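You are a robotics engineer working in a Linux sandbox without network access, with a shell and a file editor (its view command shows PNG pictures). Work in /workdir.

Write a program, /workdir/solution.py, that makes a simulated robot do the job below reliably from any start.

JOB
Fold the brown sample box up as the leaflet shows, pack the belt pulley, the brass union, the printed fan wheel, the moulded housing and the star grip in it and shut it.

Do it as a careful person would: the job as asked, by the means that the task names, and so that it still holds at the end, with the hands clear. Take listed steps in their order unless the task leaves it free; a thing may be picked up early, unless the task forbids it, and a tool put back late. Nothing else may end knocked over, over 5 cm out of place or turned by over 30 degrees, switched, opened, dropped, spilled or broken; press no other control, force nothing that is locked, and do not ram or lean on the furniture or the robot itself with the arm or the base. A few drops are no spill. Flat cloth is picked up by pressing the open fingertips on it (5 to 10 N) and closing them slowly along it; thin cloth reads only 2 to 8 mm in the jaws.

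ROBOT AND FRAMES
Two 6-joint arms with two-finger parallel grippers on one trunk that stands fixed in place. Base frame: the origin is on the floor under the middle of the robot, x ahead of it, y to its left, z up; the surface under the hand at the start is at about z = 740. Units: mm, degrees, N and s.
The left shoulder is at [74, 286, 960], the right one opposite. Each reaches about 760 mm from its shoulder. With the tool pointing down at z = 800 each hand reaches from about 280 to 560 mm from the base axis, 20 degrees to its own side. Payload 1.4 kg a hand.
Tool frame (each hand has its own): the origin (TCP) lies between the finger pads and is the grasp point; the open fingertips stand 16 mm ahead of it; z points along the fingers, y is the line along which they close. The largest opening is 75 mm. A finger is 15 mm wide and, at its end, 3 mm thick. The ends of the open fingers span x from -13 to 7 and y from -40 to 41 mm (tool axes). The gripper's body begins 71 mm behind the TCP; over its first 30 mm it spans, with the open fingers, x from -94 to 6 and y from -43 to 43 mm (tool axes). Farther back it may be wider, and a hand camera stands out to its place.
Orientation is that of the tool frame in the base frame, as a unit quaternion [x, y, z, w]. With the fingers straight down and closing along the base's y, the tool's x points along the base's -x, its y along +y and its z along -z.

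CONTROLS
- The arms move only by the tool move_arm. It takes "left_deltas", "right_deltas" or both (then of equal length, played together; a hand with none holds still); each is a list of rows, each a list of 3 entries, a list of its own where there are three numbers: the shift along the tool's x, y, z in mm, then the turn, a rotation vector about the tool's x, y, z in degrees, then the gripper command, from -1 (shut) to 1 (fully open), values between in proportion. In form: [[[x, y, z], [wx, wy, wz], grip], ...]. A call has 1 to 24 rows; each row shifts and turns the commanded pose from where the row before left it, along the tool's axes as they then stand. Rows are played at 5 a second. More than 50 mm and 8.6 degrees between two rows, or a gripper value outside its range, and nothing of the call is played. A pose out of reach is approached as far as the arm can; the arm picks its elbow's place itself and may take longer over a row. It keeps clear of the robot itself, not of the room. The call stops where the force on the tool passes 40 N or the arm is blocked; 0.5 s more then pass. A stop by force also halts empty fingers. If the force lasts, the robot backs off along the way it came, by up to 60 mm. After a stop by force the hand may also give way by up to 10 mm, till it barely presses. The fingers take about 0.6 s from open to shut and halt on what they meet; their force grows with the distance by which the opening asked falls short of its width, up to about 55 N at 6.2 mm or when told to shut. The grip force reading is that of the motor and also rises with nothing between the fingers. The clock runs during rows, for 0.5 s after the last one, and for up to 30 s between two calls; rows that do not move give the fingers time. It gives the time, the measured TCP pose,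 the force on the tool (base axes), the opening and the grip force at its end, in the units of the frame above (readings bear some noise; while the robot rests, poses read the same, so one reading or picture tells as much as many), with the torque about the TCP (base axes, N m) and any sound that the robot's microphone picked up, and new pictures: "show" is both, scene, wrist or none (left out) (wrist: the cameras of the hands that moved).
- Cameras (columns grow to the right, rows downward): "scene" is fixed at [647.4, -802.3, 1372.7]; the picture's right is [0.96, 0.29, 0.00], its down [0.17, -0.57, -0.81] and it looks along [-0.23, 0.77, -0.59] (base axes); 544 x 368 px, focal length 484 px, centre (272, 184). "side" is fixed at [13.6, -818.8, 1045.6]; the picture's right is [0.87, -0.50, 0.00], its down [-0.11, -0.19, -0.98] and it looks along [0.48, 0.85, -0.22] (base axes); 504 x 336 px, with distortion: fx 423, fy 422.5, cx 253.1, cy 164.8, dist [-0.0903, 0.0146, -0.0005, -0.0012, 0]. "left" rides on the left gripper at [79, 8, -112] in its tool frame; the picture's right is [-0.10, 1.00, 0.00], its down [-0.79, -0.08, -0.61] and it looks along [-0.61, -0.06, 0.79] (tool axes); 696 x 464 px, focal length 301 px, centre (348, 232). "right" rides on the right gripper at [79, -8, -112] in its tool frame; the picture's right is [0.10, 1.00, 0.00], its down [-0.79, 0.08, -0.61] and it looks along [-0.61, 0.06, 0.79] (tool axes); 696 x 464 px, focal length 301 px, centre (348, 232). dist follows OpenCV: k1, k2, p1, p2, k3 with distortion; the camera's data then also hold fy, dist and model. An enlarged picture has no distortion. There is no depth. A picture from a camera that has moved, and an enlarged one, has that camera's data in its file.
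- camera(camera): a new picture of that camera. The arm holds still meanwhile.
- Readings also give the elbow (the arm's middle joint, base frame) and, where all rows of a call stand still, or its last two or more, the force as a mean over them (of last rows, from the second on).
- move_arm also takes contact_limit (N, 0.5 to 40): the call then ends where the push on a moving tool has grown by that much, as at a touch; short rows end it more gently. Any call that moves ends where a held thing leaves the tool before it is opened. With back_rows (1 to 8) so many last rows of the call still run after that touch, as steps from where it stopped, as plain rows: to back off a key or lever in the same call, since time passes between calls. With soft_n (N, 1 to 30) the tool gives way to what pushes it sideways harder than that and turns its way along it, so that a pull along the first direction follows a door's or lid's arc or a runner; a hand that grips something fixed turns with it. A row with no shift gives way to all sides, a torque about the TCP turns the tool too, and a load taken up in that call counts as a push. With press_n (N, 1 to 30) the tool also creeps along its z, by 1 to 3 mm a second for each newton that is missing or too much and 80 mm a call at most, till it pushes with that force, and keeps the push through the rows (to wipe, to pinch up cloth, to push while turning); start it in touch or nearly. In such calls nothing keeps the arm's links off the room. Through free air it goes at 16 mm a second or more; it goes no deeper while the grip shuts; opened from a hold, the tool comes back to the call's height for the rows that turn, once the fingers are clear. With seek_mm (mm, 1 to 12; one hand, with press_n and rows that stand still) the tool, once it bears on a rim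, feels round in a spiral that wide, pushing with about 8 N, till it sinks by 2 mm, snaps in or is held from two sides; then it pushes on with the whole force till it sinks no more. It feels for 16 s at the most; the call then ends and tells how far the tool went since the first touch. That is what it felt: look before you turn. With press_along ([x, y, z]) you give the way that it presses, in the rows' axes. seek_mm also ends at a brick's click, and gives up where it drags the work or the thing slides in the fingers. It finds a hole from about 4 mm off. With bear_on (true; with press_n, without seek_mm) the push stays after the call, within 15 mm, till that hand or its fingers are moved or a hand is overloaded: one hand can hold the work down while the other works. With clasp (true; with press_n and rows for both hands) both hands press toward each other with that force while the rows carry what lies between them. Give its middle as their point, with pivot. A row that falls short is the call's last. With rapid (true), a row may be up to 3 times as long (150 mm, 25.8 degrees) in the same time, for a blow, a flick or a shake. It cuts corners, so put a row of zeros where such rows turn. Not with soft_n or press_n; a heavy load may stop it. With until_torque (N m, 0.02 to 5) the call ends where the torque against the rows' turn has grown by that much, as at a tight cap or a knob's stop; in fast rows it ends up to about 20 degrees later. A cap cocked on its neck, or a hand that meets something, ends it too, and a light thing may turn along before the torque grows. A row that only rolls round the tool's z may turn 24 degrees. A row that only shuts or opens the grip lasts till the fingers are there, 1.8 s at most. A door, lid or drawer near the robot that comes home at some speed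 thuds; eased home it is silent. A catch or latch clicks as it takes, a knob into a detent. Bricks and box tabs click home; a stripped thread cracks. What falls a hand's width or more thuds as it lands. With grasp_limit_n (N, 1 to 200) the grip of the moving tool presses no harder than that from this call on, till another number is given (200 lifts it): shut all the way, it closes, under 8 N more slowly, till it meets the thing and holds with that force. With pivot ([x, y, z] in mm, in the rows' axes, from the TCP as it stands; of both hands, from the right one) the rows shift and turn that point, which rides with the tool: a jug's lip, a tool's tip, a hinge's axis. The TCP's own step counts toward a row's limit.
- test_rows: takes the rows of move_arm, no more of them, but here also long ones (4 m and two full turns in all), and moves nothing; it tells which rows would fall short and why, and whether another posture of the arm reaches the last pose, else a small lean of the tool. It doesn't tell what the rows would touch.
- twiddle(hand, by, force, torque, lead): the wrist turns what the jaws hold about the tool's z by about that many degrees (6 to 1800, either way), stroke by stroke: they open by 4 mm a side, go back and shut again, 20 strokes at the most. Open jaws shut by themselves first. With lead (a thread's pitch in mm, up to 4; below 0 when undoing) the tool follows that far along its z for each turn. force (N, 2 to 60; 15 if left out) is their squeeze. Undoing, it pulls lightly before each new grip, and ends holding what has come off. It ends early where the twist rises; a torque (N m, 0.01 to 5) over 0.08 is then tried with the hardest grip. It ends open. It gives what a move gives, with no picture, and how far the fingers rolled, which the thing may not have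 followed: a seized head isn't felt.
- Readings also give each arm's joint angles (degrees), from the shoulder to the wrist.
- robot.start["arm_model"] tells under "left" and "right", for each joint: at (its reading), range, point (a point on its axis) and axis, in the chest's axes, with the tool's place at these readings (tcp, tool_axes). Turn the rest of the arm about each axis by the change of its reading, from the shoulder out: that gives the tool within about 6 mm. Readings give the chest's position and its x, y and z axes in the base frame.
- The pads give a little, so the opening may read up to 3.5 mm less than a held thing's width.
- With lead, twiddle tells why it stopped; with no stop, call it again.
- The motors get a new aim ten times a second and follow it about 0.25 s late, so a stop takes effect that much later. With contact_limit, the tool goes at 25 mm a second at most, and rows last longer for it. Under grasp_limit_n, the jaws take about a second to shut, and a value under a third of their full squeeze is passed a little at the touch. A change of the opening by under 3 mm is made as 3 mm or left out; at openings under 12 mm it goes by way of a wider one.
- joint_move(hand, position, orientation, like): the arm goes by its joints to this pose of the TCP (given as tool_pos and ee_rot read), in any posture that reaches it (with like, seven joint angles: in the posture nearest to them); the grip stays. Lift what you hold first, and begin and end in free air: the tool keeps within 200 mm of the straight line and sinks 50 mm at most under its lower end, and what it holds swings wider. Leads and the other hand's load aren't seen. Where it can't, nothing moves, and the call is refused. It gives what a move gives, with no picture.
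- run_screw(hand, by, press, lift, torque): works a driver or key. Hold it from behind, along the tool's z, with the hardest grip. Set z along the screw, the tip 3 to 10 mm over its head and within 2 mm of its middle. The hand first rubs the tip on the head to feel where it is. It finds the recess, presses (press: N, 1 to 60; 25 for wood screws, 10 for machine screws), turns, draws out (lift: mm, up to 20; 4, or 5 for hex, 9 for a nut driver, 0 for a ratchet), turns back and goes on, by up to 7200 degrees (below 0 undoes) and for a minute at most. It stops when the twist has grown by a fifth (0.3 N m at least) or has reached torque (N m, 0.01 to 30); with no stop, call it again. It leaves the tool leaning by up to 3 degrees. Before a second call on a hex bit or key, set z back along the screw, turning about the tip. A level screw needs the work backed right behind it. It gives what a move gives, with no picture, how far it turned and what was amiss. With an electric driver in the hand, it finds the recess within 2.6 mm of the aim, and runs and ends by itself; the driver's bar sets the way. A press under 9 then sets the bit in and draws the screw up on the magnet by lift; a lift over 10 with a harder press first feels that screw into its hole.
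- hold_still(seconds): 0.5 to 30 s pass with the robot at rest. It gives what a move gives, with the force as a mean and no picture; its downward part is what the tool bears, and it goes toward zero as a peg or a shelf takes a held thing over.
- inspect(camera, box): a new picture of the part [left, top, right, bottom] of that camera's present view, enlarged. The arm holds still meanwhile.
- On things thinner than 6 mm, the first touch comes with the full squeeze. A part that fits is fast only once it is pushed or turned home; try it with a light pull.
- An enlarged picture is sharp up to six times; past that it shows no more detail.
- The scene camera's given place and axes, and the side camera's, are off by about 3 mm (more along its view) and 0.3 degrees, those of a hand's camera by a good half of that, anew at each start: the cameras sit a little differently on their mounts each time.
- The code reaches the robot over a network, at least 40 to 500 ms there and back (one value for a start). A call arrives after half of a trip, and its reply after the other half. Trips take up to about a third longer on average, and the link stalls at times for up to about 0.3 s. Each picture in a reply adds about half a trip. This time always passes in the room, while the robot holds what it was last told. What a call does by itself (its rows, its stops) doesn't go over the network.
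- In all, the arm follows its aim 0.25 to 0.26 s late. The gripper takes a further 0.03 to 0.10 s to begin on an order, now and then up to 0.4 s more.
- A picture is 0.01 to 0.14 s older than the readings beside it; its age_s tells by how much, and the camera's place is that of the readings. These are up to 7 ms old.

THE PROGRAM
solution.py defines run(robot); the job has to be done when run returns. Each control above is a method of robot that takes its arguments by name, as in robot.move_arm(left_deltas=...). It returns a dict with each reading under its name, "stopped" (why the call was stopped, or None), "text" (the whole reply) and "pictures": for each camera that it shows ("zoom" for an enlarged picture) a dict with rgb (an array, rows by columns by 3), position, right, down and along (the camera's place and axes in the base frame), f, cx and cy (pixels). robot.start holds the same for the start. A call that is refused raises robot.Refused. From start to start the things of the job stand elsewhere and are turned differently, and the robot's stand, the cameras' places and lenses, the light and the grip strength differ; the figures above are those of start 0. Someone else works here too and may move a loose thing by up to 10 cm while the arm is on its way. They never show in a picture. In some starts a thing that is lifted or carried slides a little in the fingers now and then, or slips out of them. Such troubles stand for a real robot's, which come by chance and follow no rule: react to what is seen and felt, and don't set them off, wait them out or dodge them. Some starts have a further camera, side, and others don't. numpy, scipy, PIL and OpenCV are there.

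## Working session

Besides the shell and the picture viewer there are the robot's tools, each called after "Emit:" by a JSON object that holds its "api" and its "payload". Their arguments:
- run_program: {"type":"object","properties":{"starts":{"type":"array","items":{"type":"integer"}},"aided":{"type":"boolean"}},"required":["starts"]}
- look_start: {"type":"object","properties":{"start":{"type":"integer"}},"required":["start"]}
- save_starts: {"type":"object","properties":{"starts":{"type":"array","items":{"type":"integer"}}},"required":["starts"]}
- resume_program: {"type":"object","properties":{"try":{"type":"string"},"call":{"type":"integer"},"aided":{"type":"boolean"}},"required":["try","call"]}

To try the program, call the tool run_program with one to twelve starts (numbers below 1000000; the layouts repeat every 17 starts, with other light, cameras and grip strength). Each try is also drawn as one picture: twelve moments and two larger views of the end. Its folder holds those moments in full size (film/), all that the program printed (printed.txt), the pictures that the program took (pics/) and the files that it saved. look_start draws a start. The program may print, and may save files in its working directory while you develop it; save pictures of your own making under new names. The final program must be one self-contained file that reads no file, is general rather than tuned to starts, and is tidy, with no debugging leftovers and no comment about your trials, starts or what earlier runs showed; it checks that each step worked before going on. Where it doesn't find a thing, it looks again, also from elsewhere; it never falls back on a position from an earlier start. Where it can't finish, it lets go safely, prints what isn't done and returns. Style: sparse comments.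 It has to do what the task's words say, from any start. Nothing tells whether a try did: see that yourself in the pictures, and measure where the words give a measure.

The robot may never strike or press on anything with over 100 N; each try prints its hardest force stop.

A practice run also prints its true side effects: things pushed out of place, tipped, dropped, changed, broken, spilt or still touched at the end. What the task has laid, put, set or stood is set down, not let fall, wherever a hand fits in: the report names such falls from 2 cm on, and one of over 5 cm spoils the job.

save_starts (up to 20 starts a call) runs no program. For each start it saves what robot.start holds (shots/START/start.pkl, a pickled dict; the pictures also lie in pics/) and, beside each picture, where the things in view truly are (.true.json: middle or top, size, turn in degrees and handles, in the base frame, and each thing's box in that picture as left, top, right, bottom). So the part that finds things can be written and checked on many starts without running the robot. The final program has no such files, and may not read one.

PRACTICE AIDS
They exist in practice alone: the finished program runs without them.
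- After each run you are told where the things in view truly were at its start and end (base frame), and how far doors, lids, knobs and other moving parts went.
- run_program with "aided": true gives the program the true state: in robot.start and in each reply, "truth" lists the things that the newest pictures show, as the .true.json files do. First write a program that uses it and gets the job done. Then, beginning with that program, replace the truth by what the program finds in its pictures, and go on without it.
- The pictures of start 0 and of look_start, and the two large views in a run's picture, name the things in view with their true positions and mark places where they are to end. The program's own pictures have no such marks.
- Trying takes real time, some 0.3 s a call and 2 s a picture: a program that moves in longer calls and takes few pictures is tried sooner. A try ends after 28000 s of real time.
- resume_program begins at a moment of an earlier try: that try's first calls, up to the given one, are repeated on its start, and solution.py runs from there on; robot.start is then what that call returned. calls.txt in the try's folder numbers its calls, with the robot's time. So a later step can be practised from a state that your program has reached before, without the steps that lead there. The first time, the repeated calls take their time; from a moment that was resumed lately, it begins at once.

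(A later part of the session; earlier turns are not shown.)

```bash
cd /workdir && sed -n 660,993p src/f_job.py
```

```text
        rep(self, 'flat', k, names=names, zoom=([120, 0, 60], 260))  #D

    def fold_wings(self):
        """Bends both wings up, rocks the lid on to the table and lays them flat, so that they spring back to square."""
        both, first = self.at_wings, {k: np.clip(self.world.angle(f'{k} wing'), 36, 80) for k in SIGN}

        def grip(k, t, *args, **more):
            return wing_grip(k, first[k] + (80 - first[k]) * t, *args, **more)
        names = ['left wing', 'right wing', 'back', 'lid', 'tuck']  #D
        self.travel(both(0, grip, 0, 60, 58, -15), ceiling=110)
        self.go(both(0, grip, 0, 60, 16, -15, speed=12), rest=2)
        self.go(legs(both(0, grip, 0, 30, 16, -8), both(0, grip, 0)), rest=2)
        rep(self, 'pinched', 'left', names=names, zoom=([120, 0, 60], 260))  #D
        for k in SIGN:
            self.holds_card(k)
        self.go(legs(*[both(t, grip, t, speed=15) for t in (.25, .5, .75, 1)]), rest=1)
        rep(self, 'rocked', 'left', names=names, zoom=([120, 0, 60], 260))  #D
        self.flatten_wing('left', grip('right', 1, speed=8))
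        self.flatten_wing('right', wing_push('left', 174, 0))
        self.go(legs(*[both(1, wing_push, a, f, speed=8) for a, f in ((160, 3), (130, 1.5), (105, .5), (90, 0))],
                     both(1, grip, 1, 22, 22, 4), both(1, grip, 1, 0, 22)), rest=2)
        self.go(legs(*[both(t, grip, 1, 0, 22, speed=15) for t in (.66, .33, 0)]), rest=1)
        rep(self, 'rocked back', 'left', names=names, zoom=([120, 0, 60], 260))  #D
        self.go(legs(both(0, grip, 1, 26, 22), both(0, grip, 1, 26, 22), both(0, grip, 1, 26, 62)))
        self.world.expect('back', self.world.angle('back') - 4, 3)
        for k in SIGN:
            self.world.expect(f'{k} wing', 82, 4)
        rep(self, 'rest', names=names, zoom=([120, 0, 60], 260))  #D

    def nudge_wings(self):
        """Leaves both wings leaning in, so that they will pass between the side walls."""
        def push(angle, force=0, r=20, **more):
            return self.at_wings(0, wing_push, angle, force, 72, 0, r, **more)
        names = ['left wing', 'right wing', 'back', 'lid', 'tuck']  #D
        self.travel(push(66, r=56), ceiling=110)
        self.go(legs(push(45, speed=12), push(80, .6, speed=5), push(96, 1.5, speed=5), push(108, 2.2, speed=5)), rest=2)
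        rep(self, 'nudged', 'left', names=names, zoom=([120, 0, 60], 260))  #D
        self.go(legs(push(100, .5, 36, speed=8), push(94, r=62)))
        self.world.expect('back', self.world.angle('back') - 2, 3)
        for k in SIGN:
            self.world.expect(f'{k} wing', 98, 4)

    def can_take(self, k, part):
        x, y = middle(part) * [1, SIGN[k]]
        return x > 160 and y > 0 and np.hypot(x - 60, y - 300) < 600 and self.misses(part) < 3

    def misses(self, part):
        return sum(not is_new(part, [p]) for p in self.missed)

    def grasp(self, k, part, others):
        """The way to take a part across a narrow side, with room for the fingers and the arm."""
        level, obstacles, options = self.world.box()[2, 3], self.obstacles(others), []
        platform = 178 + 10 * self.misses(part) - 10 * (HULL[:, 0] > 10)
        for azimuth in range(0, 360, 5):
            R = facing(-Z, lean(azimuth, 0))
            flat = part @ R[:2, :2]
            centre = R[:2, :2] @ (flat.min(0) + flat.max(0)) / 2
            width = np.ptp(flat[:, 1])
            for tilt, spare in ((0, 20), (0, 10), (15, 20), (30, 20), (-20, 20), (-30, 20)):
                way = tip_at(R @ rot(Y, -tilt), A([*centre, level + 3.5 + abs(tilt) / 20]), min(75, width + spare))
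                q = self.world.joints(k, way.M)
                cost = width + max(tilt / 2, -tilt) - spare * .7 + abs(q[5] - 40) / 40 - 3 * min(room(k, way.M) - 8, 0)
                cost += 5 * max(0, *platform - at(fk(k, q), HULL)[:, 0]) - 2 * min(clearance(way.M, way.width, obstacles), 8)
                options.append((cost, way))
        return min(options, key=lambda option: option[0])[1]

    def pick(self, k, part, parts, on_card):
        """The way in which the hand has taken the part, and the other parts."""
        way = self.grasp(k, part, [p for p in parts if p is not part])
        self.travel({k: way.shifted(Z * 66, width=75)}, 70, np.eye(4), look=True)
        seen = self.parts_seen(k, on_card)
        others = [p for p in seen + parts if is_new(p, [part])]
        for part in [p for p in seen if not is_new(p, [part])][:1]:
            way = self.grasp(k, part, others)
            self.go({k: [way.shifted(Z * 66), way.shifted(Z * 30), way.but(speed=10)]}, np.eye(4), rest=1)
            if apart(self.hands.where(k), way.M) < 10:
                self.hands.squeeze(k, 25)
                rep(self, f'took {I(middle(part))} {way.width:.0f}', k)  #D
                if self.hands.reply[k + '_width'] > 10:
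                    return way.but(width=0), others
            self.go({k: [way.but(speed=8), way, way.shifted(Z * 66)]}, np.eye(4))
        return None, others

    def fetch(self, k, part, parts, deliver, on_card=False):
        """Picks the part up and delivers it. False if it has slipped out on the way."""
        B = self.world.box()
        u, v, _ = at(inv(B), [*middle(part), TABLE])
        if self.has_tray() and abs(v) < 140 and (u > 70 or u < -80 and B[0, 3] < 385):
            self.slide(B @ pose(None, -Y * np.sign(v) * (160 - abs(v)) if u > 0 else X * (400 - B[0, 3])))
            self.let_go()
            self.scan(*SIGN)
        way, others = self.pick(k, part, parts, on_card)
        if way is None:
            self.missed.append(part)
            return True
        try:
            deliver(k, way, others)
            return True
        except Slipped:
            rep(self, 'slipped', k)  #D
            self.slips += 1
            check(self.slips < 12, 'the parts keep slipping out of the fingers')
            way = Way(self.hands.where(k))
            self.go({k: [way, way.shifted(Z * (TABLE + 90 - way.M[2, 3]))]}, np.eye(4))
            return False
        finally:
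            self.hands.limit = 200

    def set_down(self, k, way, frame=None):
        self.go({k: [way.shifted(Z * 12, speed=12), way.but(speed=5, push=-2 * Z)]}, frame, rest=2, carrying=True)
        rep(self, 'put', k)  #D
        if self.hands.reply[k + '_width'] < 10:
            raise Slipped('the hand is empty')
        check(at(self.here(k).M, TIP)[2] < 22, 'the part cannot be set down')
        way = way.but(width=self.hands.reply[k + '_width'] + 9)
        self.go({k: [way.but(push=-2 * Z)] * 3 + [way, way.shifted(Z * 20, speed=10), way.shifted(Z * 62)]}, frame)

    def put(self, k, way, others):
        s, R = SIGN[k], way.M[:3, :3]
        if R[2, 0] > .1:  # leaning back, the hand would not fit into the tray
            return self.set_aside(k, way, others)
        u, v = max(self.spots, key=lambda spot: spot[1] * s)
        goal = tip_at(rot(Z, 90 * s - np.degrees(np.arctan2(R[1, 0], R[0, 0]))) @ R, A([u, v, at(way.M, TIP)[2] - TABLE + 2.8]), 0)
        if not self.in_tray(way.M[:2, 3]):
            self.travel({k: goal.shifted([0, 160 * s - v, 22])}, 28, carrying=True, look=True)
            hits, misses = self.votes[k].sum(1)
            check(misses < 15 + hits / 2, 'the box has moved')
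        self.travel({k: goal.shifted(Z * 22)}, 28, carrying=True)
        self.set_down(k, goal)
        self.spots.remove((u, v))

    def in_tray(self, p):
        return (abs(at(inv(self.world.box()), [*p, TABLE])[:2]) < [80, 91]).all()

    def tidy_tray(self):
        """Picks up what has fallen into the tray and sets it down in a free place."""
        for k, s in [*SIGN.items()] * 2:
            self.travel({k: tip_at(facing(-Z, Y * s), A([0, 10 * s, 105]), 75)}, look=True)
            seen = self.parts_seen(k, True)
            packed = at(self.world.box(), [(*spot, 0) for spot in SPOTS if spot not in self.spots] + [(0, 999, 0)])[:, :2]
            strays = [p for p in seen if self.in_tray(middle(p)) and cdist([middle(p)], packed).min() > 22]
            mine = [p for p in strays if self.can_take(k, p)]
            if mine and self.spots:
                self.fetch(k, mine[0], seen, self.put, True)
            self.scan(k)
            if k == 'right' and not strays:
                break

    def pack(self):
        self.scan(*SIGN)
        for x, y in ((290, 290), (400, 260), (270, 330), (300, 400), (420, 420), (470, 250)):
            for k in SIGN:
                while self.spots:
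                    self.scan(k, x=x, y=y)
                    seen = self.parts_seen(k)
                    mine = [p for p in seen if self.can_take(k, p) and not self.in_tray(middle(p))]
                    if not mine:
                        break
                    if not self.fetch(k, mine[0], seen, self.put):
                        self.scan(*SIGN)
                        self.tidy_tray()
        check(not self.spots, 'not all parts were found')

    def brace(self, k, push=(0, 0, 0), up=0):
        """A fingertip on top of the side wall, which keeps the tray from sliding."""
        return tip_at(facing(lean(-100 * SIGN[k], 28), -X), A([-30, SIGN[k] * self.ledge, 47 + up]), 0, push, speed=8)

    def take_brace(self, k):
        for self.ledge in (86.5, 82.5, 78.5):
            self.go({k: [self.brace(k, up=14), self.brace(k), self.brace(k, (1.5, -.7 * SIGN[k], -14))]})
            rep(self, 'brace', k)  #D
            if at(self.here(k).M, TIP)[2] > 41:
                return
            self.go({k: self.let_up(k, 70 - at(self.here(k).M, TIP)[2])})
        raise Failed('the finger slips off the side wall')

    def drop_brace(self, k):
        way = self.brace(k)
        self.go({k: [way, way.shifted([0, 16 * SIGN[k], 8]), way.shifted([0, 35 * SIGN[k], 70], speed=30)]})

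    def swing_lid(self, k):
        """Astride the lid, the hand swings it over till the tuck hangs above the front wall."""
        o, s = OTHER[k], SIGN[k]

        def astride(back, lid, force=0, gap=0, **more):
            azimuth, dip, roll, r, v = (np.interp(back + lid, [40, 100, 112, 150], values) for values in (
                [68, 90, 90, 90], [28, 52, 52, 52], [40, 0, 0, -12], [100, 94, 94, 97], [58, 58, 58, -52]))
            z = lean(-s * azimuth, dip)
            R = facing(z, s * np.cross(lean(0, roll), z))
            F = flap_frame('lid', {**self.world.angles(), 'back': back, 'lid': lid})
            M, pt = touching(R, F, r, v * np.sign(F[1, 1]) * s, 127.5, 87.5, gap, 37.5 * np.sign(R[0, 1]))
            return Way(M, 75, F[:3, 2] * force, pt, **more)
        back, lid = self.world.angle('back'), self.world.angle('lid')
        start = astride(back, lid, gap=10)
        names = ['back', 'lid', 'tuck', 'left wing', 'right wing']  #D
        self.travel({k: start.shifted([-15, 45 * s, 15]), o: self.brace(o, up=20)}, ceiling=130)
        self.look(o)
        self.take_brace(o)
        self.go({k: start.but(speed=12)})
        rep(self, 'astride', o, names=names, zoom=([120, 0, 60], 260))  #D
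        self.go({k: [astride(a, max(lid, 5), 1.3, speed=12) for a in (50, 65, 80, 90) if a > back]
                 + [astride(90, max(lid, 22), 2.2, speed=10)]})
        self.go({k: [astride(90, max(lid, a), 1.7, speed=10) for a in (35, 48, 60, 64)], o: self.brace(o, (.5, .7 * s, -14))})
        rep(self, f'l64 {I(self.here(k).M[:3, 3] - astride(90, 64).M[:3, 3])}', o, names=names, zoom=([60, -60, 50], 150, 'scene'))  #D
        check(apart(self.here(k).M, astride(90, 64).M) < 24, 'the lid does not come down')

    def guide_tuck(self, k):
        """The front finger bends the tuck in over the front wall while the rear one brings the lid down. True if it went in."""
        o, s = OTHER[k], SIGN[k]
        corner = A([4, -37.5 * s, 15])

        def shoehorn(u, z, roll, back, down):
            R = facing(-Y * s * cos(52) - rot(Y, -roll) @ Z * sin(52), Y * s)
            return tip_at(R, A([u, -52 * s, z]), 75, (back, 0, -down), corner, torque=Y * .075 * down, speed=4)

        def pad():
            return at(self.here(k).M, corner)
        names = ['back', 'lid', 'tuck', 'left wing', 'right wing']  #D
        u, z = -49, 60
        u, z = u + OFF[0], z + OFF[1]  #D
        for _ in range(4):
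            self.go({k: shoehorn(-84, z + 15, 12, 0, 2), o: self.brace(o, (0, 0, -16))}, rest=1)
            lead = z + 14 - pad()[2]
            rep(self, f'before {I(pad())}', k, names=names)  #D
            for force in (.4, 1.3, 2.2, 3.1):
                self.go({k: shoehorn(u, z + 2 + np.clip(lead, -6, 6), 12, force, 2.5)}, rest=1)
                lead += .7 * (z - pad()[2])
                rep(self, f'push {u} {force} {I(pad())}', k, names=names)  #D
                if pad()[0] > u - 3:
                    break
            if pad()[0] < u - 12:  # the tuck has run against the front wall
                z += 4
            else:
                self.go({k: [shoehorn(u - 1, z - 5, 13, min(force - 2, -1), 3.5), shoehorn(-53, 44, 13, -1.8, 5)]}, rest=1)
                rep(self, f'down {I(pad())}', k, names=names, zoom=([0, 0, 60], 200))  #D
                if pad()[2] < 50:
                    break
                u, z = u + (4 if pad()[0] < -49 else -4), z - 2
            self.go({k: [shoehorn(-60, 66, 12, -1, 2), shoehorn(-84, 77, 12, -1, 2)]})
        else:
            return False
        self.go({k: shoehorn(-65, 46, 10, -3.5, 3.5)}, rest=1)
        rep(self, f'forth {I(pad())}', k, names=names)  #D
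        self.go({k: [shoehorn(-68, 57, 0, -3, 3.5), shoehorn(-85, 60, -2, -2, 2.5), shoehorn(-85, 63, -2, -1, 1.5)]}, rest=1)
        rep(self, f'off {I(pad())}', k, names=names, zoom=([-20, 0, 60], 220))  #D
        self.drop_brace(o)
        self.go({k: shoehorn(-85, 51, -2, -1, 7)}, rest=1)
        rep(self, f'low {I(pad())}', k, names=names)  #D
        self.go({k: [shoehorn(-85, 55, -2, 0, 1), shoehorn(-85, 80, -2, 0, 0)]})
        rep(self, 'up', k, names=names, zoom=([-20, 0, 60], 220))  #D
        return True

    def leave_lid(self, k):
        """Draws the hand up beyond the reach of a lid that may spring open, then to its side."""
        way = self.here(k)
        self.go({k: [way.shifted(Z * 12, speed=5), way.shifted(Z * (210 - way.M[2, 3]), speed=15)]})
        self.go({k: self.station(k, 340, 230)}, np.eye(4))

    def shut(self):
        k, o = 'right', 'left'
        if not self.at_home(20, 7):
            self.straighten()
        if self.world.angle('lid') < 28:
            self.nudge_wings()
            self.overlook(70)
            rep(self, 'looked', 'left', names=['left wing', 'right wing', 'back'], zoom=([120, 0, 60], 260))  #D
        R, spot = facing(lean(-90 * SIGN[k], 65), Y * SIGN[k]), A([-52, 0, 50])
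        if self.world.angle('lid') < 74:
            self.swing_lid(k)
            if not self.guide_tuck(k):
                self.leave_lid(k)
                self.drop_brace(o)
                for name, angle in (('back', 49), ('lid', 45), ('tuck', 66)):
                    self.world.expect(name, angle, 5)
                raise Failed('the tuck does not go in')
        else:
            self.travel({k: tip_at(R, spot + Z * 55, 26)})
        self.go({k: [tip_at(R, spot + Z * up, 26, -Z * f, speed=v) for up, f, v in ((35, 0, 15), (0, 3, 5), (0, 10, 4))]}, rest=2)
        rep(self, 'pressed', k, names=['back', 'lid', 'tuck', 'left wing', 'right wing'], zoom=([-20, 0, 60], 220))  #D
        self.go({k: tip_at(R, spot + Z * 2, 26, speed=5)})
        self.leave_lid(k)
        for name, angle in (('back', 90), ('lid', 92), ('tuck', 87)):
            self.world.expect(name, angle, 3)

    def steps(self):
        return [Step('find the box', self.calibrate),
                Step('make room', self.clear),
                Step('straighten the blank', self.straighten),
                *[Step(f'raise the {k} side', partial(self.raise_side, k), 0, {f'{k} side': 50}) for k in SIGN],
                *[Step(f'fold the {k} ears in', partial(self.fold_ears, k), 0, {f'{k} front ear': 40, f'{k} back ear': 50})
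                  for k in SIGN],
                Step('roll the front wall', self.roll_front, 0, {'front': 80, 'top': 60, 'inner': 60}),
                Step('square the back ears', self.square_ears, 60, {f'{k} back ear': 81 for k in SIGN}),
                Step('raise the back wall', self.raise_back, 90, {'back': 20}),
                Step('fold the tuck', self.fold_tuck, 90, {'tuck': 45}),
                Step('fold the wings', self.fold_wings, 90, {f'{k} wing': 62 for k in SIGN}),
                Step('pack the parts', self.pack, 70),
                Step('shut the lid', self.shut, 0, {'back': 80, 'lid': 85})]

    def reached(self, step):
        return all(self.world.angle(name) > angle for name, angle in step.least.items())

    def attempt(self, step, tries=4):
        """Does the step and sees whether it has worked. Gives the trouble if it cannot be done."""
        for i in range(tries):
            try:
                if i:
                    self.recover(step)
                if not (i and step.least and self.reached(step)):
                    step.action()
                if step.u is not None:
                    self.overlook(step.u)
                    self.refold(step.least, [k for k in SIGN if k != self.holder])
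                    rep(self, 'seen ' + I(map(self.world.angle, step.least)), names=step.least)  #D
                    check(self.reached(step), 'the card has sprung back')
                return None
            except (Failed, self.robot.Refused, np.linalg.LinAlgError) as error:
                trouble = str(error)
                failed(self, i, error)  #D
        return trouble


def run(robot):
    job = Job(robot)
    steps, trouble = job.steps(), None
    while steps and not trouble:
        trouble = job.attempt(steps[0])
        steps = steps[trouble is None:]
    with suppress(Failed, robot.Refused):
        job.withdraw() if trouble else job.scan(*SIGN)
    if trouble:
        print(f'Gave up: {trouble}. Not done: {", ".join(step.name for step in steps)}.')
    else:
        print('The box is folded, packed and shut.')
```

```bash
cd /workdir && cat src/b_model.py && cat dev/tw.py && cat dev/b && cat dev/final && cat dev/probe.py
```

```text
# ---------------------------------------------------------------- box
# Box frame: x from the front wall to the lid, y to the left, origin under the middle of the floor.

def mirrored(half):
    return half + [(u, -v) for u, v in half[::-1]]


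def panels():
    """name: (parent, outline when flat); the outline's closing edge is the crease."""
    P = {'floor': (None, mirrored([(-69, 91.3), (69, 91.3)])),
         'front': ('floor', mirrored([(-69, 92.7), (-114.5, 92.7)])),
         'top': ('front', mirrored([(-114.5, 88.8), (-121.3, 88.8)])),
         'inner': ('top', mirrored([(-121.3, 89.1), (-163.9, 85.7), (-163.9, 67.5), (-166.9, 65.5),
                                    (-166.9, 34), (-163.9, 32)])),
         'back': ('floor', mirrored([(69, 92.4), (114.5, 92.4)])),
         'lid': ('back', mirrored([(114.5, 87.5), (242, 87.5)])),
         'tuck': ('lid', mirrored([(242, 82.9), (280.4, 71.4)]))}
    half = {'side': ('floor', [(-66.3, 91.3), (-66.3, 136.9), (66.3, 136.9), (66.3, 91.3)]),
            'front ear': ('side', [(-66.3, 94.4), (-124.3, 94.4), (-124.3, 124.9), (-104, 134.9), (-66.3, 134.9)]),
            'back ear': ('side', [(66.3, 94.4), (119.3, 94.4), (119.3, 124.8), (100, 134.9), (66.3, 134.9)]),
            'wing': ('lid', [(121.3, 86), (123, 94.5), (127.5, 101.5), (135, 108.7), (147, 116.8), (162, 124.4),
                             (223, 124.4), (237.3, 86)])}
    for k, s in SIGN.items():
        for name, (parent, points) in half.items():
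            P[f'{k} {name}'] = (f'{k} side' if parent == 'side' else parent, [(u, s * v) for u, v in points])
    return {n: (parent, A([(u, v, HALF_CARD) for u, v in points])) for n, (parent, points) in P.items()}


HALF_CARD = 1.4
PANELS = panels()
FLAPS = list(PANELS)[1:]
CREASES = {}
for _name in FLAPS:
    _rim = PANELS[_name][1]
    _axis = unit(_rim[-1] - _rim[0])
    CREASES[_name] = (_axis * np.sign(np.cross(_axis, _rim.mean(0) - _rim[0])[2]), _rim[0])


def folded(angles):
    """Each panel's move away from its flat place."""
    F = {'floor': np.eye(4)}
    for n in FLAPS:
        F[n] = F[PANELS[n][0]] @ about(CREASES[n][0], angles[n], CREASES[n][1])
    return F


def flap_frame(name, angles):
    """Origin in the middle of the crease, x toward the free edge, z the way it folds."""
    axis, rim = CREASES[name][0], PANELS[name][1]
    return folded(angles)[name] @ pose(np.stack([np.cross(Z, axis), -axis, Z], 1), (rim[0] + rim[-1]) / 2)


def rim_points():
    rows = []
    for i, name in enumerate(FLAPS):
        rim = PANELS[name][1]
        spin = np.sign(np.cross(rim, np.roll(rim, -1, 0))[:, 2].sum())
        for j, (a, b) in enumerate(zip(rim, np.roll(rim, -1, 0))):
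            crease = j == len(rim) - 1
            shared = any(PANELS[c][0] == name and abs(np.cross(CREASES[c][0], [a, b] - CREASES[c][1])).max() < 2
                         for c in FLAPS)
            length = np.linalg.norm(b - a)
            if length > 8 and not shared:
                d = (b - a) / length
                rows += [(a + d * t, d, spin * np.cross(d, Z), i, crease)
                         for t in np.linspace(2.5, length - 2.5, max(2, int(length / 4)))]
    return [A(column) for column in zip(*rows)]


RIM, RIM_ALONG, RIM_OUT, RIM_FLAP, RIM_CREASE = rim_points()
ZOOM=False
HOOKS['wings']=lambda j: globals().update(ZOOM=True,TRACE=['left wing','right wing'])
#!/usr/bin/env python3
"""dev/b [until=STEP] [from=RUN:MARK[:STEP]] [NAME=value ...]  builds a dev solution.py"""
import sys,glob,pickle,zlib,base64,ast
s=''.join(open(f).read() for f in sorted(glob.glob('/workdir/src/[a-y]*.py')))+open('/workdir/dev/y.py').read()
for a in sys.argv[1:]:
    k,v=a.split('=',1)
    if k=='until': s+=f'UNTIL={v!r}\n'
    elif k=='from':
        r,m,*st=v.split(':');d=sorted(glob.glob(f'/workdir/runs/{r}*'))[-1];b=pickle.load(open(d+'/marks.pkl','rb'))[m]
        s+=f'RESUMES.append(({(st or [m])[0]!r},{base64.b64encode(zlib.compress(b)).decode()!r}))\n';print('resume',d.split('/')[-1],'call',pickle.loads(b)['n'])
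    elif k=='add': s+=open(v).read()
    else: s+=f'{k}={v}\n'
ast.parse(s);open('/workdir/solution.py','w').write(s)
#!/usr/bin/env python3
"""builds the stripped solution.py"""
import glob,ast
s=''.join(open(f).read() for f in sorted(glob.glob('/workdir/src/[a-y]*.py')))
s=''.join(l for l in s.splitlines(True) if not l.rstrip().endswith('#D'))
ast.parse(s);open('/workdir/solution.py','w').write(s);print(len(s.splitlines()),'lines')
import numpy as np
def run(robot):
    r=robot.start
    for k in ('left','right'): print(k,r[k+'_tool_pos'],r[k+'_ee_rot'],r[k+'_ft_force'],r[k+'_width'])
    for c in ('scene','side','left'):
        try: r=robot.camera(camera=c)
        except Exception as e: print(c,e);continue
        p=r['pictures'][c]
        if c!='left':
            P=np.array([320,30,780])-p['position'];u,v,z=[P@np.array(p[n]) for n in('right','down','along')]
            u,v,h=u/z*p['f']+p['cx'],v/z*p['f']+p['cy'],110*p['f']/z
            robot.inspect(camera=c,box=[int(x) for x in(max(0,u-1.5*h),max(0,v-h),u+1.5*h,v+h)])
        print(c,[(t['name'][17:] or 'box',t.get('now',(t.get('centre'),t.get('yaw'),t.get('tilt')))) for t in r['truth'] if t['name'].startswith('brown') and any(x in t['name']+'$' for x in('box$','lid','back wall','side'))])
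```

```bash
cd /workdir && cat dev/y.py && cat runs/093_start6003/log.txt | sed -n '/wings/,$p' | cut -c1-260 | head -90
```

```text
import pickle,builtins,base64,zlib,traceback
np.set_printoptions(precision=1,suppress=True,linewidth=220)
_log=None;VIEWS=[];I=lambda v:' '.join(f'{x:.0f}' for x in v);DRY=False;FEED=False;ZOOM=True
def print(*a):
    global _log
    if _log is None: _log=open('log.txt','w')
    builtins.print(*a,file=_log,flush=True)
class Spy:
    def __init__(s,robot,n=0): s.r=robot;s.start=robot.start;s.Refused=robot.Refused;s.n=n;s.ang={};s.B=None;s.tilt=(0,0);s.things={};s.take(robot.start)
    def take(s,r):
        s.t=r.get('clock',0)
        for t in r.get('truth') or []:
            if 'now' in t: s.ang[t['name'][17:].replace('lid wing','wing').replace('wall top','top').replace(' wall','').replace('lid flap','tuck')]=(t['now'],s.n)
            elif t['name']=='brown sample box': s.B=pose(rot(Z,t['yaw']+90),[*t['centre'][:2],740]);s.tilt=(t['tilt'],t['centre'][2])
            s.things[t['name']]=t
        if r.get('stopped'): print('STOP',s.n,r['stopped'][:150])
        for l in r.get('text','').split('\n'):
            if 'truth' in l[:8]: continue
            if ('short' in l or 'clear of' in l) and not r.get('stopped'): print('SHORT',s.n,l[:200])
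            if l.startswith('heard'): print('SOUND',s.n,l[:120])
    def __getattr__(s,name):
        def f(**k):
            r=getattr(s.r,name)(**k);s.n+=1;s.take(r);return r
        return f
    def a(s,*names): return [(s.ang[n][0] if s.ang[n][1]==s.n else f'({s.ang[n][0]})') if n in s.ang else '?' for n in names]
def audit(j,plan):
    for k,v in plan.items():
        w=min(v,key=lambda w:room(k,w.M))
        if room(k,w.M)<1: print('LIMIT',j.robot.n,k,I(ik(k,w.M)[0]),round(ik(k,w.M)[1]))
    n=max(map(len,plan.values()));worst={}
    F=folded(j.world.angles());B=j.world.box();rim=at(B,np.einsum('nij,nj->ni',A([F[f] for f in FLAPS])[RIM_FLAP],np.c_[RIM,np.ones(len(RIM))])[:,:3])
    def low(k,v): worst[k]=min(worst.get(k,99),v)
    for i in range(n):
        M={k:plan[k][min(i,len(plan[k])-1)].M if k in plan else LAST.get(k,j.hands.where(k)) for k in SIGN}
        low('hands',gap(M['left'],M['right']))
        for k in plan:
            P=at(M[k],HULL);ax=at(M[k],[[-44,0,z] for z in range(-115,-240,-15)])
            low('beam '+k,np.hypot(np.maximum(P[:,0]-140,0),np.maximum(abs(P[:,2]-868)-22,0)).min()-28)
            low('table '+k,P[:,2].min()-745);low('box '+k,cdist(P[:-8],rim).min())
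    LAST.update({k:v[-1].M for k,v in plan.items()})
    for k,v in worst.items():
        if v<(15 if k=='hands' else 18 if 'table' in k else 8): print('CLASH',j.robot.n,k,round(v))
LAST={}
def spy_look(j,v):
    s=j.robot;w=j.world
    VIEWS.append(dict(n=s.n,k=v.k,pic=v.pic,tool=j.hands.reading(v.k),q=v.q,x=w.x.copy(),P=w.P.copy(),play=dict(w.play),ang=dict(s.ang),B=s.B,tilt=s.tilt,width=j.hands.reply[v.k+'_width']))
    if FEED:
        for n,(a,i) in s.ang.items():
            if i>=s.n-1 and abs(a-w.angle(n))>1.5: w.expect(n,a,2)
    return at(inv(w.box())@j.hands.where(v.k),TIP)
def spy_looked(j,v,b,g):
    d=at(inv(j.world.box())@j.hands.where(v.k),TIP)-b
    if j.robot.n>6 and (abs(d).max()>8 or g[1].sum()>12): print('  look',j.robot.n,v.k,g.sum(1),d)
def zoom(j,P,size,cam='side'):
    pics=j.pics;cam=cam if cam in pics else 'scene';c=pics[cam];C=hand(c['position'],c['along'],c['right'],(0,0,0));Pc=at(inv(C)@j.world.box(),P);m=project(c,Pc);h=size/2*c['f']/Pc[2];H,W=c['size']
    j.robot.inspect(camera=cam,box=[int(x) for x in (max(0,m[0]-h*W/H),max(0,m[1]-h),min(W,m[0]+h*W/H),min(H,m[1]+h))])
def rep(j,tag,k=None,pt=TIP,names=(),**kw):
    if 'zoom' in kw and ZOOM: zoom(j,*kw['zoom'])
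    s=j.robot;B=j.world.box();D=inv(B)@s.B if s.B is not None else np.eye(4)
    print(s.n,tag,*(['|',I(at(inv(B)@j.hands.where(k),pt)),'| F',I(B[:3,:3].T@j.hands.bearing(k)),'w',round(j.hands.reply[k+'_width'])] if k else []),'| dB',I([*D[:2,3],turn_of(D)[2],s.tilt[0]]),'|',*s.a(*names))
def snapshot(j):
    return dict(n=j.robot.n,t=j.robot.t,spy={k:getattr(j.robot,k) for k in('ang','B','things')},world=vars(j.world),hands={k:v for k,v in vars(j.hands).items() if k not in('robot','world','reply')},job={k:v for k,v in vars(j).items() if k not in('robot','world','hands','views')})
RESUME=None;RESUMES=[];TRIES=3;UNTIL=None
def run(robot):
    global RESUME
    st=None
    if RESUMES:
        sts=[(a,pickle.loads(zlib.decompress(base64.b64decode(b)))) for a,b in RESUMES]
        a,st=min(sts,key=lambda x:sum(np.linalg.norm(x[1]['hands']['sent'][k][:3,3]-robot.start[k+'_tool_pos']) for k in SIGN)*(1 if 't' not in x[1] else 0)+abs(x[1].get('t',robot.start['clock'])-robot.start['clock']));RESUME=(a,)
    spy=Spy(robot,st['n'] if st else 0)
    if st:
        spy.ang={**st['spy']['ang'],**spy.ang};spy.things={**st['spy']['things'],**spy.things};spy.B=st['spy']['B'] if spy.B is None else spy.B
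    j=Job(spy)
    if st: j.world.play=dict.fromkeys(FLAPS,2);vars(j.world).update(st['world']);vars(j.hands).update(st['hands']);vars(j).update(st['job'])
    else: j.pics={n:{**{k:v for k,v in c.items() if k!='rgb'},'size':c['rgb'].shape[:2]} for n,c in robot.start['pictures'].items()}
    steps=j.steps()
    try:
        for i,(n,step) in enumerate(zip(NAMES,steps)):
            if st and i<NAMES.index(RESUME[0]): continue
            MARKS[n]=pickle.dumps(snapshot(j));print('#',n,spy.n,round(spy.t))
            if st and RECOVER and n==RESUME[0]: j.recover(step)
            if n in HOOKS: HOOKS[n](j)
            if j.attempt(step,TRIES) or n==UNTIL: break
    except Exception: print(traceback.format_exc()[-700:])
    MARKS['end']=pickle.dumps(snapshot(j));pickle.dump(MARKS,open('marks.pkl','wb'));pickle.dump(VIEWS,open('views.pkl','wb'))
OFF=(0,0);TRACE=[];MARKS={};RECOVER=False;HOOKS={}
NAMES=['calibrate','clear','straighten','left side','right side','left ears','right ears','front','back ears','back','tuck','wings','pack','shut','press']
def failed(j,i,e):
    print('FAILED',j.robot.n,e,[f.name for f in traceback.extract_tb(e.__traceback__)][1:]);MARKS[f'fail{sum(k.startswith("fail") for k in MARKS)}']=pickle.dumps(snapshot(j))
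# wings 170 500
174 pinched | 154 103 80 | F -2 -0 -0 w 2 | dB 4 -2 1 0 | 35.4 36.0 36.9 1.7 64.6
CLASH 174 box left 2
CLASH 174 box right 2
176 rocked | 187 91 19 | F 13 -5 -2 w 2 | dB 18 -4 1 32 | 79.4 79.5 33.4 -1.8 64.4
CLASH 176 box right 2
CLASH 176 box left 3
178 open | 184 108 9 | F 2 -1 -2 w 50 | dB 19 -6 1 33 | 39.9 80.4
CLASH 178 box left 3
CLASH 179 box left 3
181 track 4 0 2 | 184 91 21 | F -0 -6 -0 w 22 | dB 19 -6 1 33 | 75.4 80.9
CLASH 181 box left 3
183 track 3 -6 4 | 185 90 19 | F 2 -8 -2 w 22 | dB 19 -6 1 33 | 79.6 80.4
CLASH 183 box left 2
185 track 3 -14 13 | 185 89 10 | F 3 -8 -2 w 22 | dB 19 -6 1 33 | 75.3 80.4
CLASH 185 box left 1
187 track 3 -20 18 | 185 86 2 | F 3 -10 -3 w 22 | dB 19 -6 1 33 | 76.7 80.4
187 lead 10 -32 0 | 186 76 4 | F 3 -10 -3 w 22 | dB 19 -6 1 33 | 76.7 80.4
CLASH 187 box left 2
CLASH 187 box right 2
189 flat | 187 74 6 | F -0 -5 -14 w 22 | dB 19 -6 1 33 | 74.4 80.5
CLASH 189 box left 2
CLASH 189 box right 3
191 open | 189 -111 12 | F 2 1 0 w 50 | dB 14 -17 1 31 | 57.2 55.1
CLASH 191 box right 3
CLASH 192 box right 3
194 track -4 1 -3 | 192 -92 26 | F 1 7 1 w 22 | dB 15 -6 2 32 | 78.7 69.6
CLASH 194 box right 4
196 track -2 8 4 | 190 -91 20 | F 1 8 -1 w 22 | dB 14 -5 1 32 | 78.5 73.2
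CLASH 196 box right 2
198 track 1 15 12 | 187 -91 10 | F 4 9 -1 w 22 | dB 13 -3 -0 32 | 76.9 77.6
CLASH 198 box right 3
200 track 3 23 15 | 185 -89 5 | F 2 9 -4 w 22 | dB 12 -2 -0 32 | 76.3 79.4
200 lead -1 37 0 | 186 -78 7 | F 2 9 -4 w 22 | dB 12 -2 -0 32 | 76.3 79.4
CLASH 200 box right 2
202 open | 191 -105 16 | F 10 3 -1 w 50 | dB 8 -12 -3 30 | 47.6 45.4
CLASH 202 box right 3
CLASH 203 box right 3
205 track -1 -43 -15 | 189 -48 37 | F -1 -0 -0 w 22 | dB 8 -12 -3 30 | 47.0 45.4
CLASH 205 box right 4
207 track 4 -23 -6 | 184 -61 29 | F -2 -1 1 w 22 | dB 8 -12 -3 30 | 46.8 45.4
CLASH 207 box right 2
209 track 4 -13 2 | 184 -63 20 | F -6 -1 1 w 22 | dB 8 -12 -3 30 | 46.6 45.4
CLASH 209 box right 4
211 track 4 0 13 | 184 -67 7 | F 5 1 -0 w 22 | dB 8 -13 -3 30 | 46.0 45.4
211 lead 10 -62 0 | 184 -56 10 | F 5 1 -0 w 22 | dB 8 -13 -3 30 | 46.0 45.4
CLASH 211 box right 2
213 open | 191 -104 15 | F 0 1 -1 w 50 | dB 8 -13 -3 30 | 45.3 45.4
CLASH 213 box right 3
CLASH 214 box right 3
216 track -2 -45 -16 | 190 -46 39 | F -3 -1 -1 w 22 | dB 8 -13 -3 30 | 45.3 45.4
CLASH 216 box right 5
218 track 5 -24 -8 | 183 -60 31 | F -4 -1 0 w 22 | dB 8 -13 -3 30 | 45.3 45.4
CLASH 218 box right 2
220 track 6 -13 3 | 182 -62 20 | F 3 1 -1 w 22 | dB 8 -13 -3 30 | 45.3 45.4
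CLASH 220 box right 4
222 track 4 -0 12 | 184 -66 8 | F 1 0 -0 w 22 | dB 8 -13 -3 30 | 45.3 45.4
222 lead 10 -65 0 | 184 -56 12 | F 1 0 -0 w 22 | dB 8 -13 -3 30 | 45.3 45.4
CLASH 222 box right 2
CLASH 223 box right 2
CLASH 223 box left 2
225 flat | 185 -52 8 | F -2 1 -13 w 22 | dB 8 -13 -3 31 | 45.2 45.4
CLASH 225 box left 1
CLASH 225 box right 1
CLASH 226 box left 6
CLASH 226 box right 6
228 rocked back | 148 85 95 | F -2 1 -2 w 2 | dB 4 -13 1 2 | 77.1 45.4 32.9 7.1 64.1
230 rest | dB 3 -17 -0 0 | 44.0 45.4 34.9 0.4 64.1
  look 231 left [76 31] [ 0. -0.  0.]
  look 231 right [76 31] [ 0. -0.  0.]
FAILED 231 the box is not as expected ['overlook', 'arrive', 'check']
  look 238 left [215  19] [ 4.5 13.8  0. ]
239 recovered 344 -9 2 88 85 94 34 2 70 90 86 88 42 91 86 87 42 | dB 5 -3 -1 0 |
244 pinched | 159 101 79 | F -2 -0 1 w 2 | dB 10 -4 -2 1 | 42.5 42.1 33.7 1.5 64.1
CLASH 244 box left 5
CLASH 244 box right 5
246 rocked | 190 88 27 | F 13 -6 -3 w 2 | dB 23 -5 -1 32 | 79.1 79.9 32.8 -1.7 64.1
CLASH 246 box right 5
CLASH 246 box left 3
248 open | 189 107 12 | F 1 0 -1 w 50 | dB 23 -7 -1 33 | 44.1 81.1
CLASH 248 box left 4
CLASH 249 box left 5
251 track -0 6 -1 | 188 86 23 | F -2 -4 0 w 22 | dB 23 -7 -1 33 | 79.7 81.2
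CLASH 251 box left 4
253 track -0 -2 0 | 188 85 23 | F 3 -6 -2 w 22 | dB 23 -7 -1 33 | 80.6 81.2
CLASH 253 box left 4
255 track -0 -9 3 | 188 84 20 | F 1 -6 -3 w 22 | dB 23 -7 -1 33 | 80.7 81.1
CLASH 255 box left 2
257 track 4 -16 17 | 184 82 3 | F 3 -8 -2 w 22 | dB 23 -7 -1 33 | 73.3 81.1
257 lead 2 -17 0 | 185 72 5 | F 3 -8 -2 w 22 | dB 23 -7 -1 33 | 73.3 81.1
```

```bash
cd /workdir && cat src/a_geom.py | sed -n 1,194p
```

```text
"""Folds the mailer box, packs the five parts and shuts the lid."""
import itertools
import re
from collections import namedtuple
from contextlib import suppress
from functools import partial

import cv2
import numpy as np
from scipy.spatial.distance import cdist
from scipy.spatial.transform import Rotation

A = np.array
SIGN = {'left': 1, 'right': -1}
OTHER = {'left': 'right', 'right': 'left'}
X, Y, Z = np.eye(3)
TABLE = 740


class Failed(Exception):
    pass


class Slipped(Failed):
    pass


def check(condition, trouble):
    if not condition:
        raise Failed(trouble)


def pose(R=None, p=(0, 0, 0)):
    M = np.eye(4)
    if R is not None:
        M[:3, :3] = R
    M[:3, 3] = p
    return M


def unit(v):
    return A(v, float) / np.linalg.norm(v)


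def rot(axis, deg):
    x, y, z = unit(axis)
    K = A([[0, -z, y], [z, 0, -x], [-y, x, 0]])
    return np.eye(3) + sin(deg) * K + (1 - cos(deg)) * K @ K


def sin(deg):
    return np.sin(np.radians(deg))


def cos(deg):
    return np.cos(np.radians(deg))


def inv(M):
    return pose(M[:3, :3].T, -M[:3, :3].T @ M[:3, 3])


def at(M, P):
    return A(P, float) @ M[:3, :3].T + M[:3, 3]


def turn_of(M):
    return Rotation.from_matrix(M[:3, :3]).as_rotvec(degrees=True)


def twist(d):
    return pose(Rotation.from_rotvec(d[3:6], degrees=True).as_matrix(), d[:3])


def about(axis, deg, p):
    R = rot(axis, deg)
    return pose(R, p - R @ A(p, float))


def blend(M0, M1, t, pt):
    R = M0[:3, :3] @ Rotation.from_rotvec(turn_of(inv(M0) @ M1) * t, degrees=True).as_matrix()
    return pose(R, at(M0, pt) * (1 - t) + at(M1, pt) * t - R @ pt)


def apart(M0, M1):
    return np.linalg.norm(M1[:3, 3] - M0[:3, 3])


def lean(azimuth, dip):
    return A([cos(azimuth) * cos(dip), sin(azimuth) * cos(dip), -sin(dip)])


TIP = A([0, 0, 16.])


def hand(p, z, x, pt=TIP):
    """Tool pose with its point pt at p, the fingers along z and the camera toward x."""
    z = unit(z)
    x = unit(x - z * np.dot(x, z))
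    R = np.stack([x, np.cross(z, x), z], 1)
    return pose(R, p - R @ A(pt, float))


def finger_section(z):
    """Where a finger begins and ends along x, and its thickness."""
    return (np.interp(-z, [-16, -13, 12, 32, 52], v) for v in ([-4, -9, -33, -52, -98], [3, 5, 5, 5, 5], [2, 2.5, 6, 14, 22]))


def finger_points(width=0):
    """Points on the long edges of both fingers."""
    z = np.arange(16, -56, -1.)
    back, front, thick = finger_section(z)
    return np.vstack([np.c_[x, s * (width / 2 + y), z] for x in (back, front) for y in (0 * z, thick) for s in (1, -1)])


def clearance(M, width, points):
    """How far the points keep from the fingers and from the space between them."""
    x, y, z = at(inv(M), points).T
    back, front, thick = finger_section(z)
    return np.max([x - front, back - x, abs(y) - width / 2 - thick, 10 * (z - 16)], 0).min()


HULL = A([(x, y, z) for x in np.linspace(-94, 6, 8) for y in np.linspace(-43, 43, 7) for z in (-68, -86)]
         + [(30 * cos(a) - 44, 30 * sin(a), z) for a in range(0, 360, 30) for z in range(-100, -200, -15)]
         + [(x, y, z) for x in (70, 96) for y in (-18, 0, 18) for z in (-135, -109)]
         + [(x, 0, -122) for x in range(-10, 80, 15)]
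         + [(x, y, z) for x, z in ((-52, -32), (-75, -42), (-98, -52), (5, -40)) for y in (-16, 16)])


# ---------------------------------------------------------------- arm

STIFF = np.radians([80, 80, 80, 10, 10, 10])
LIMITS = A([[-145, -86, 19, -87.5, 2.5, -117.5], [170, 116, 173, 87.5, 177.5, 117.5]])
FRICTION = A([.1, .35, .22, .22, .26, .2])
FLEX = A([0, .034, .067, .45, .7, 0])
MASSES = [(0, [0, 0, 0]), (1.4, [0, 0, 132]), (1, [-50, 0, 125]), (.45, [0, 0, 50]), (.4, [0, 0, 20]), (.75, [3, 0, 70])]


def chain(k, q):
    s = SIGN[k]
    axes = [-s * Z, Y, Y, Y, -s * X, -s * Z]
    steps = [(60, 300 * s, 960), (20, 0, 0), (0, 0, 264), (-60, 0, 245), (0, 0, 74), (0, 0, 0)]
    M, joints = np.eye(4), []
    for axis, step, a in zip(axes, steps, q - A([0, 0, 0, 0, 90, 0])):
        M = M @ pose(rot(axis, a), step)
        joints.append((M[:3, :3] @ axis, M))
    return joints, M @ pose(None, (44, 0, 166.3))


def fk(k, q):
    return chain(k, q)[1]


def ik(k, M):
    """Joint angles and the reach to spare."""
    s = SIGN[k]
    z, x = M[:3, 2], M[:3, 0]
    W = at(M, [-44, 0, -166.3]) - [60, 300 * s, 960]
    az = np.arctan2(W[1], W[0])
    r = A([np.cos(az), np.sin(az), 0])
    pitch = np.arctan2(z @ r, z[2]) % (2 * np.pi)
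    side = np.arcsin(np.clip(z @ np.cross(Z, r), -1, 1))
    a, b = np.hypot(W[0], W[1]) - 20 - 74 * np.sin(pitch), W[2] - 74 * np.cos(pitch)
    d = np.hypot(a, b)
    e = np.arccos(np.clip((d * d - 264 ** 2 - 252.2 ** 2) / (2 * 264 * 252.2), -1, 1))
    q2 = np.arctan2(a, b) - np.arctan2(252.2 * np.sin(e), 264 + 252.2 * np.cos(e))
    x0 = r * np.cos(pitch) - Z * np.sin(pitch)
    roll = np.arctan2(np.cross(x0, x) @ z, x0 @ x)
    q = np.degrees([-s * az, q2, e, pitch - q2 - e, s * side, -s * roll])
    return q + [0, 0, 13.76, -13.76, 90, 0], 516.2 - d


def room(k, M):
    """How far a pose lies inside the arm's limits, roughly in degrees."""
    q, spare = ik(k, M)
    return min(spare / 2, 88 - abs(q[3]), q[4] - 2, 178 - q[4], 118 - abs(q[5]))


def gap(left, right):
    """The distance between the two grippers and wrists."""
    points = []
    for k, M in zip(SIGN, (left, right)):
        wrist = chain(k, ik(k, M)[0])[0][3][1]
        points.append(np.vstack([at(M, HULL), at(wrist, [[-65, 0, 75], [-5, 0, 30], [0, 0, -3]])]))
    radius = np.r_[np.full(len(HULL), 4), 38, 48, 52]
    return (cdist(*points) - radius - radius[:, None]).min()


def sag(k, q):
    joints = chain(k, q)[0]
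    loads = [(m, at(M, c)) for (m, c), (_, M) in zip(MASSES, joints)]
    torque = [sum(m * (p - M[:3, 3]) for m, p in loads[i:]) @ np.cross(axis, Z) * .00981
              for i, (axis, M) in enumerate(joints)]
    return FLEX * torque
```

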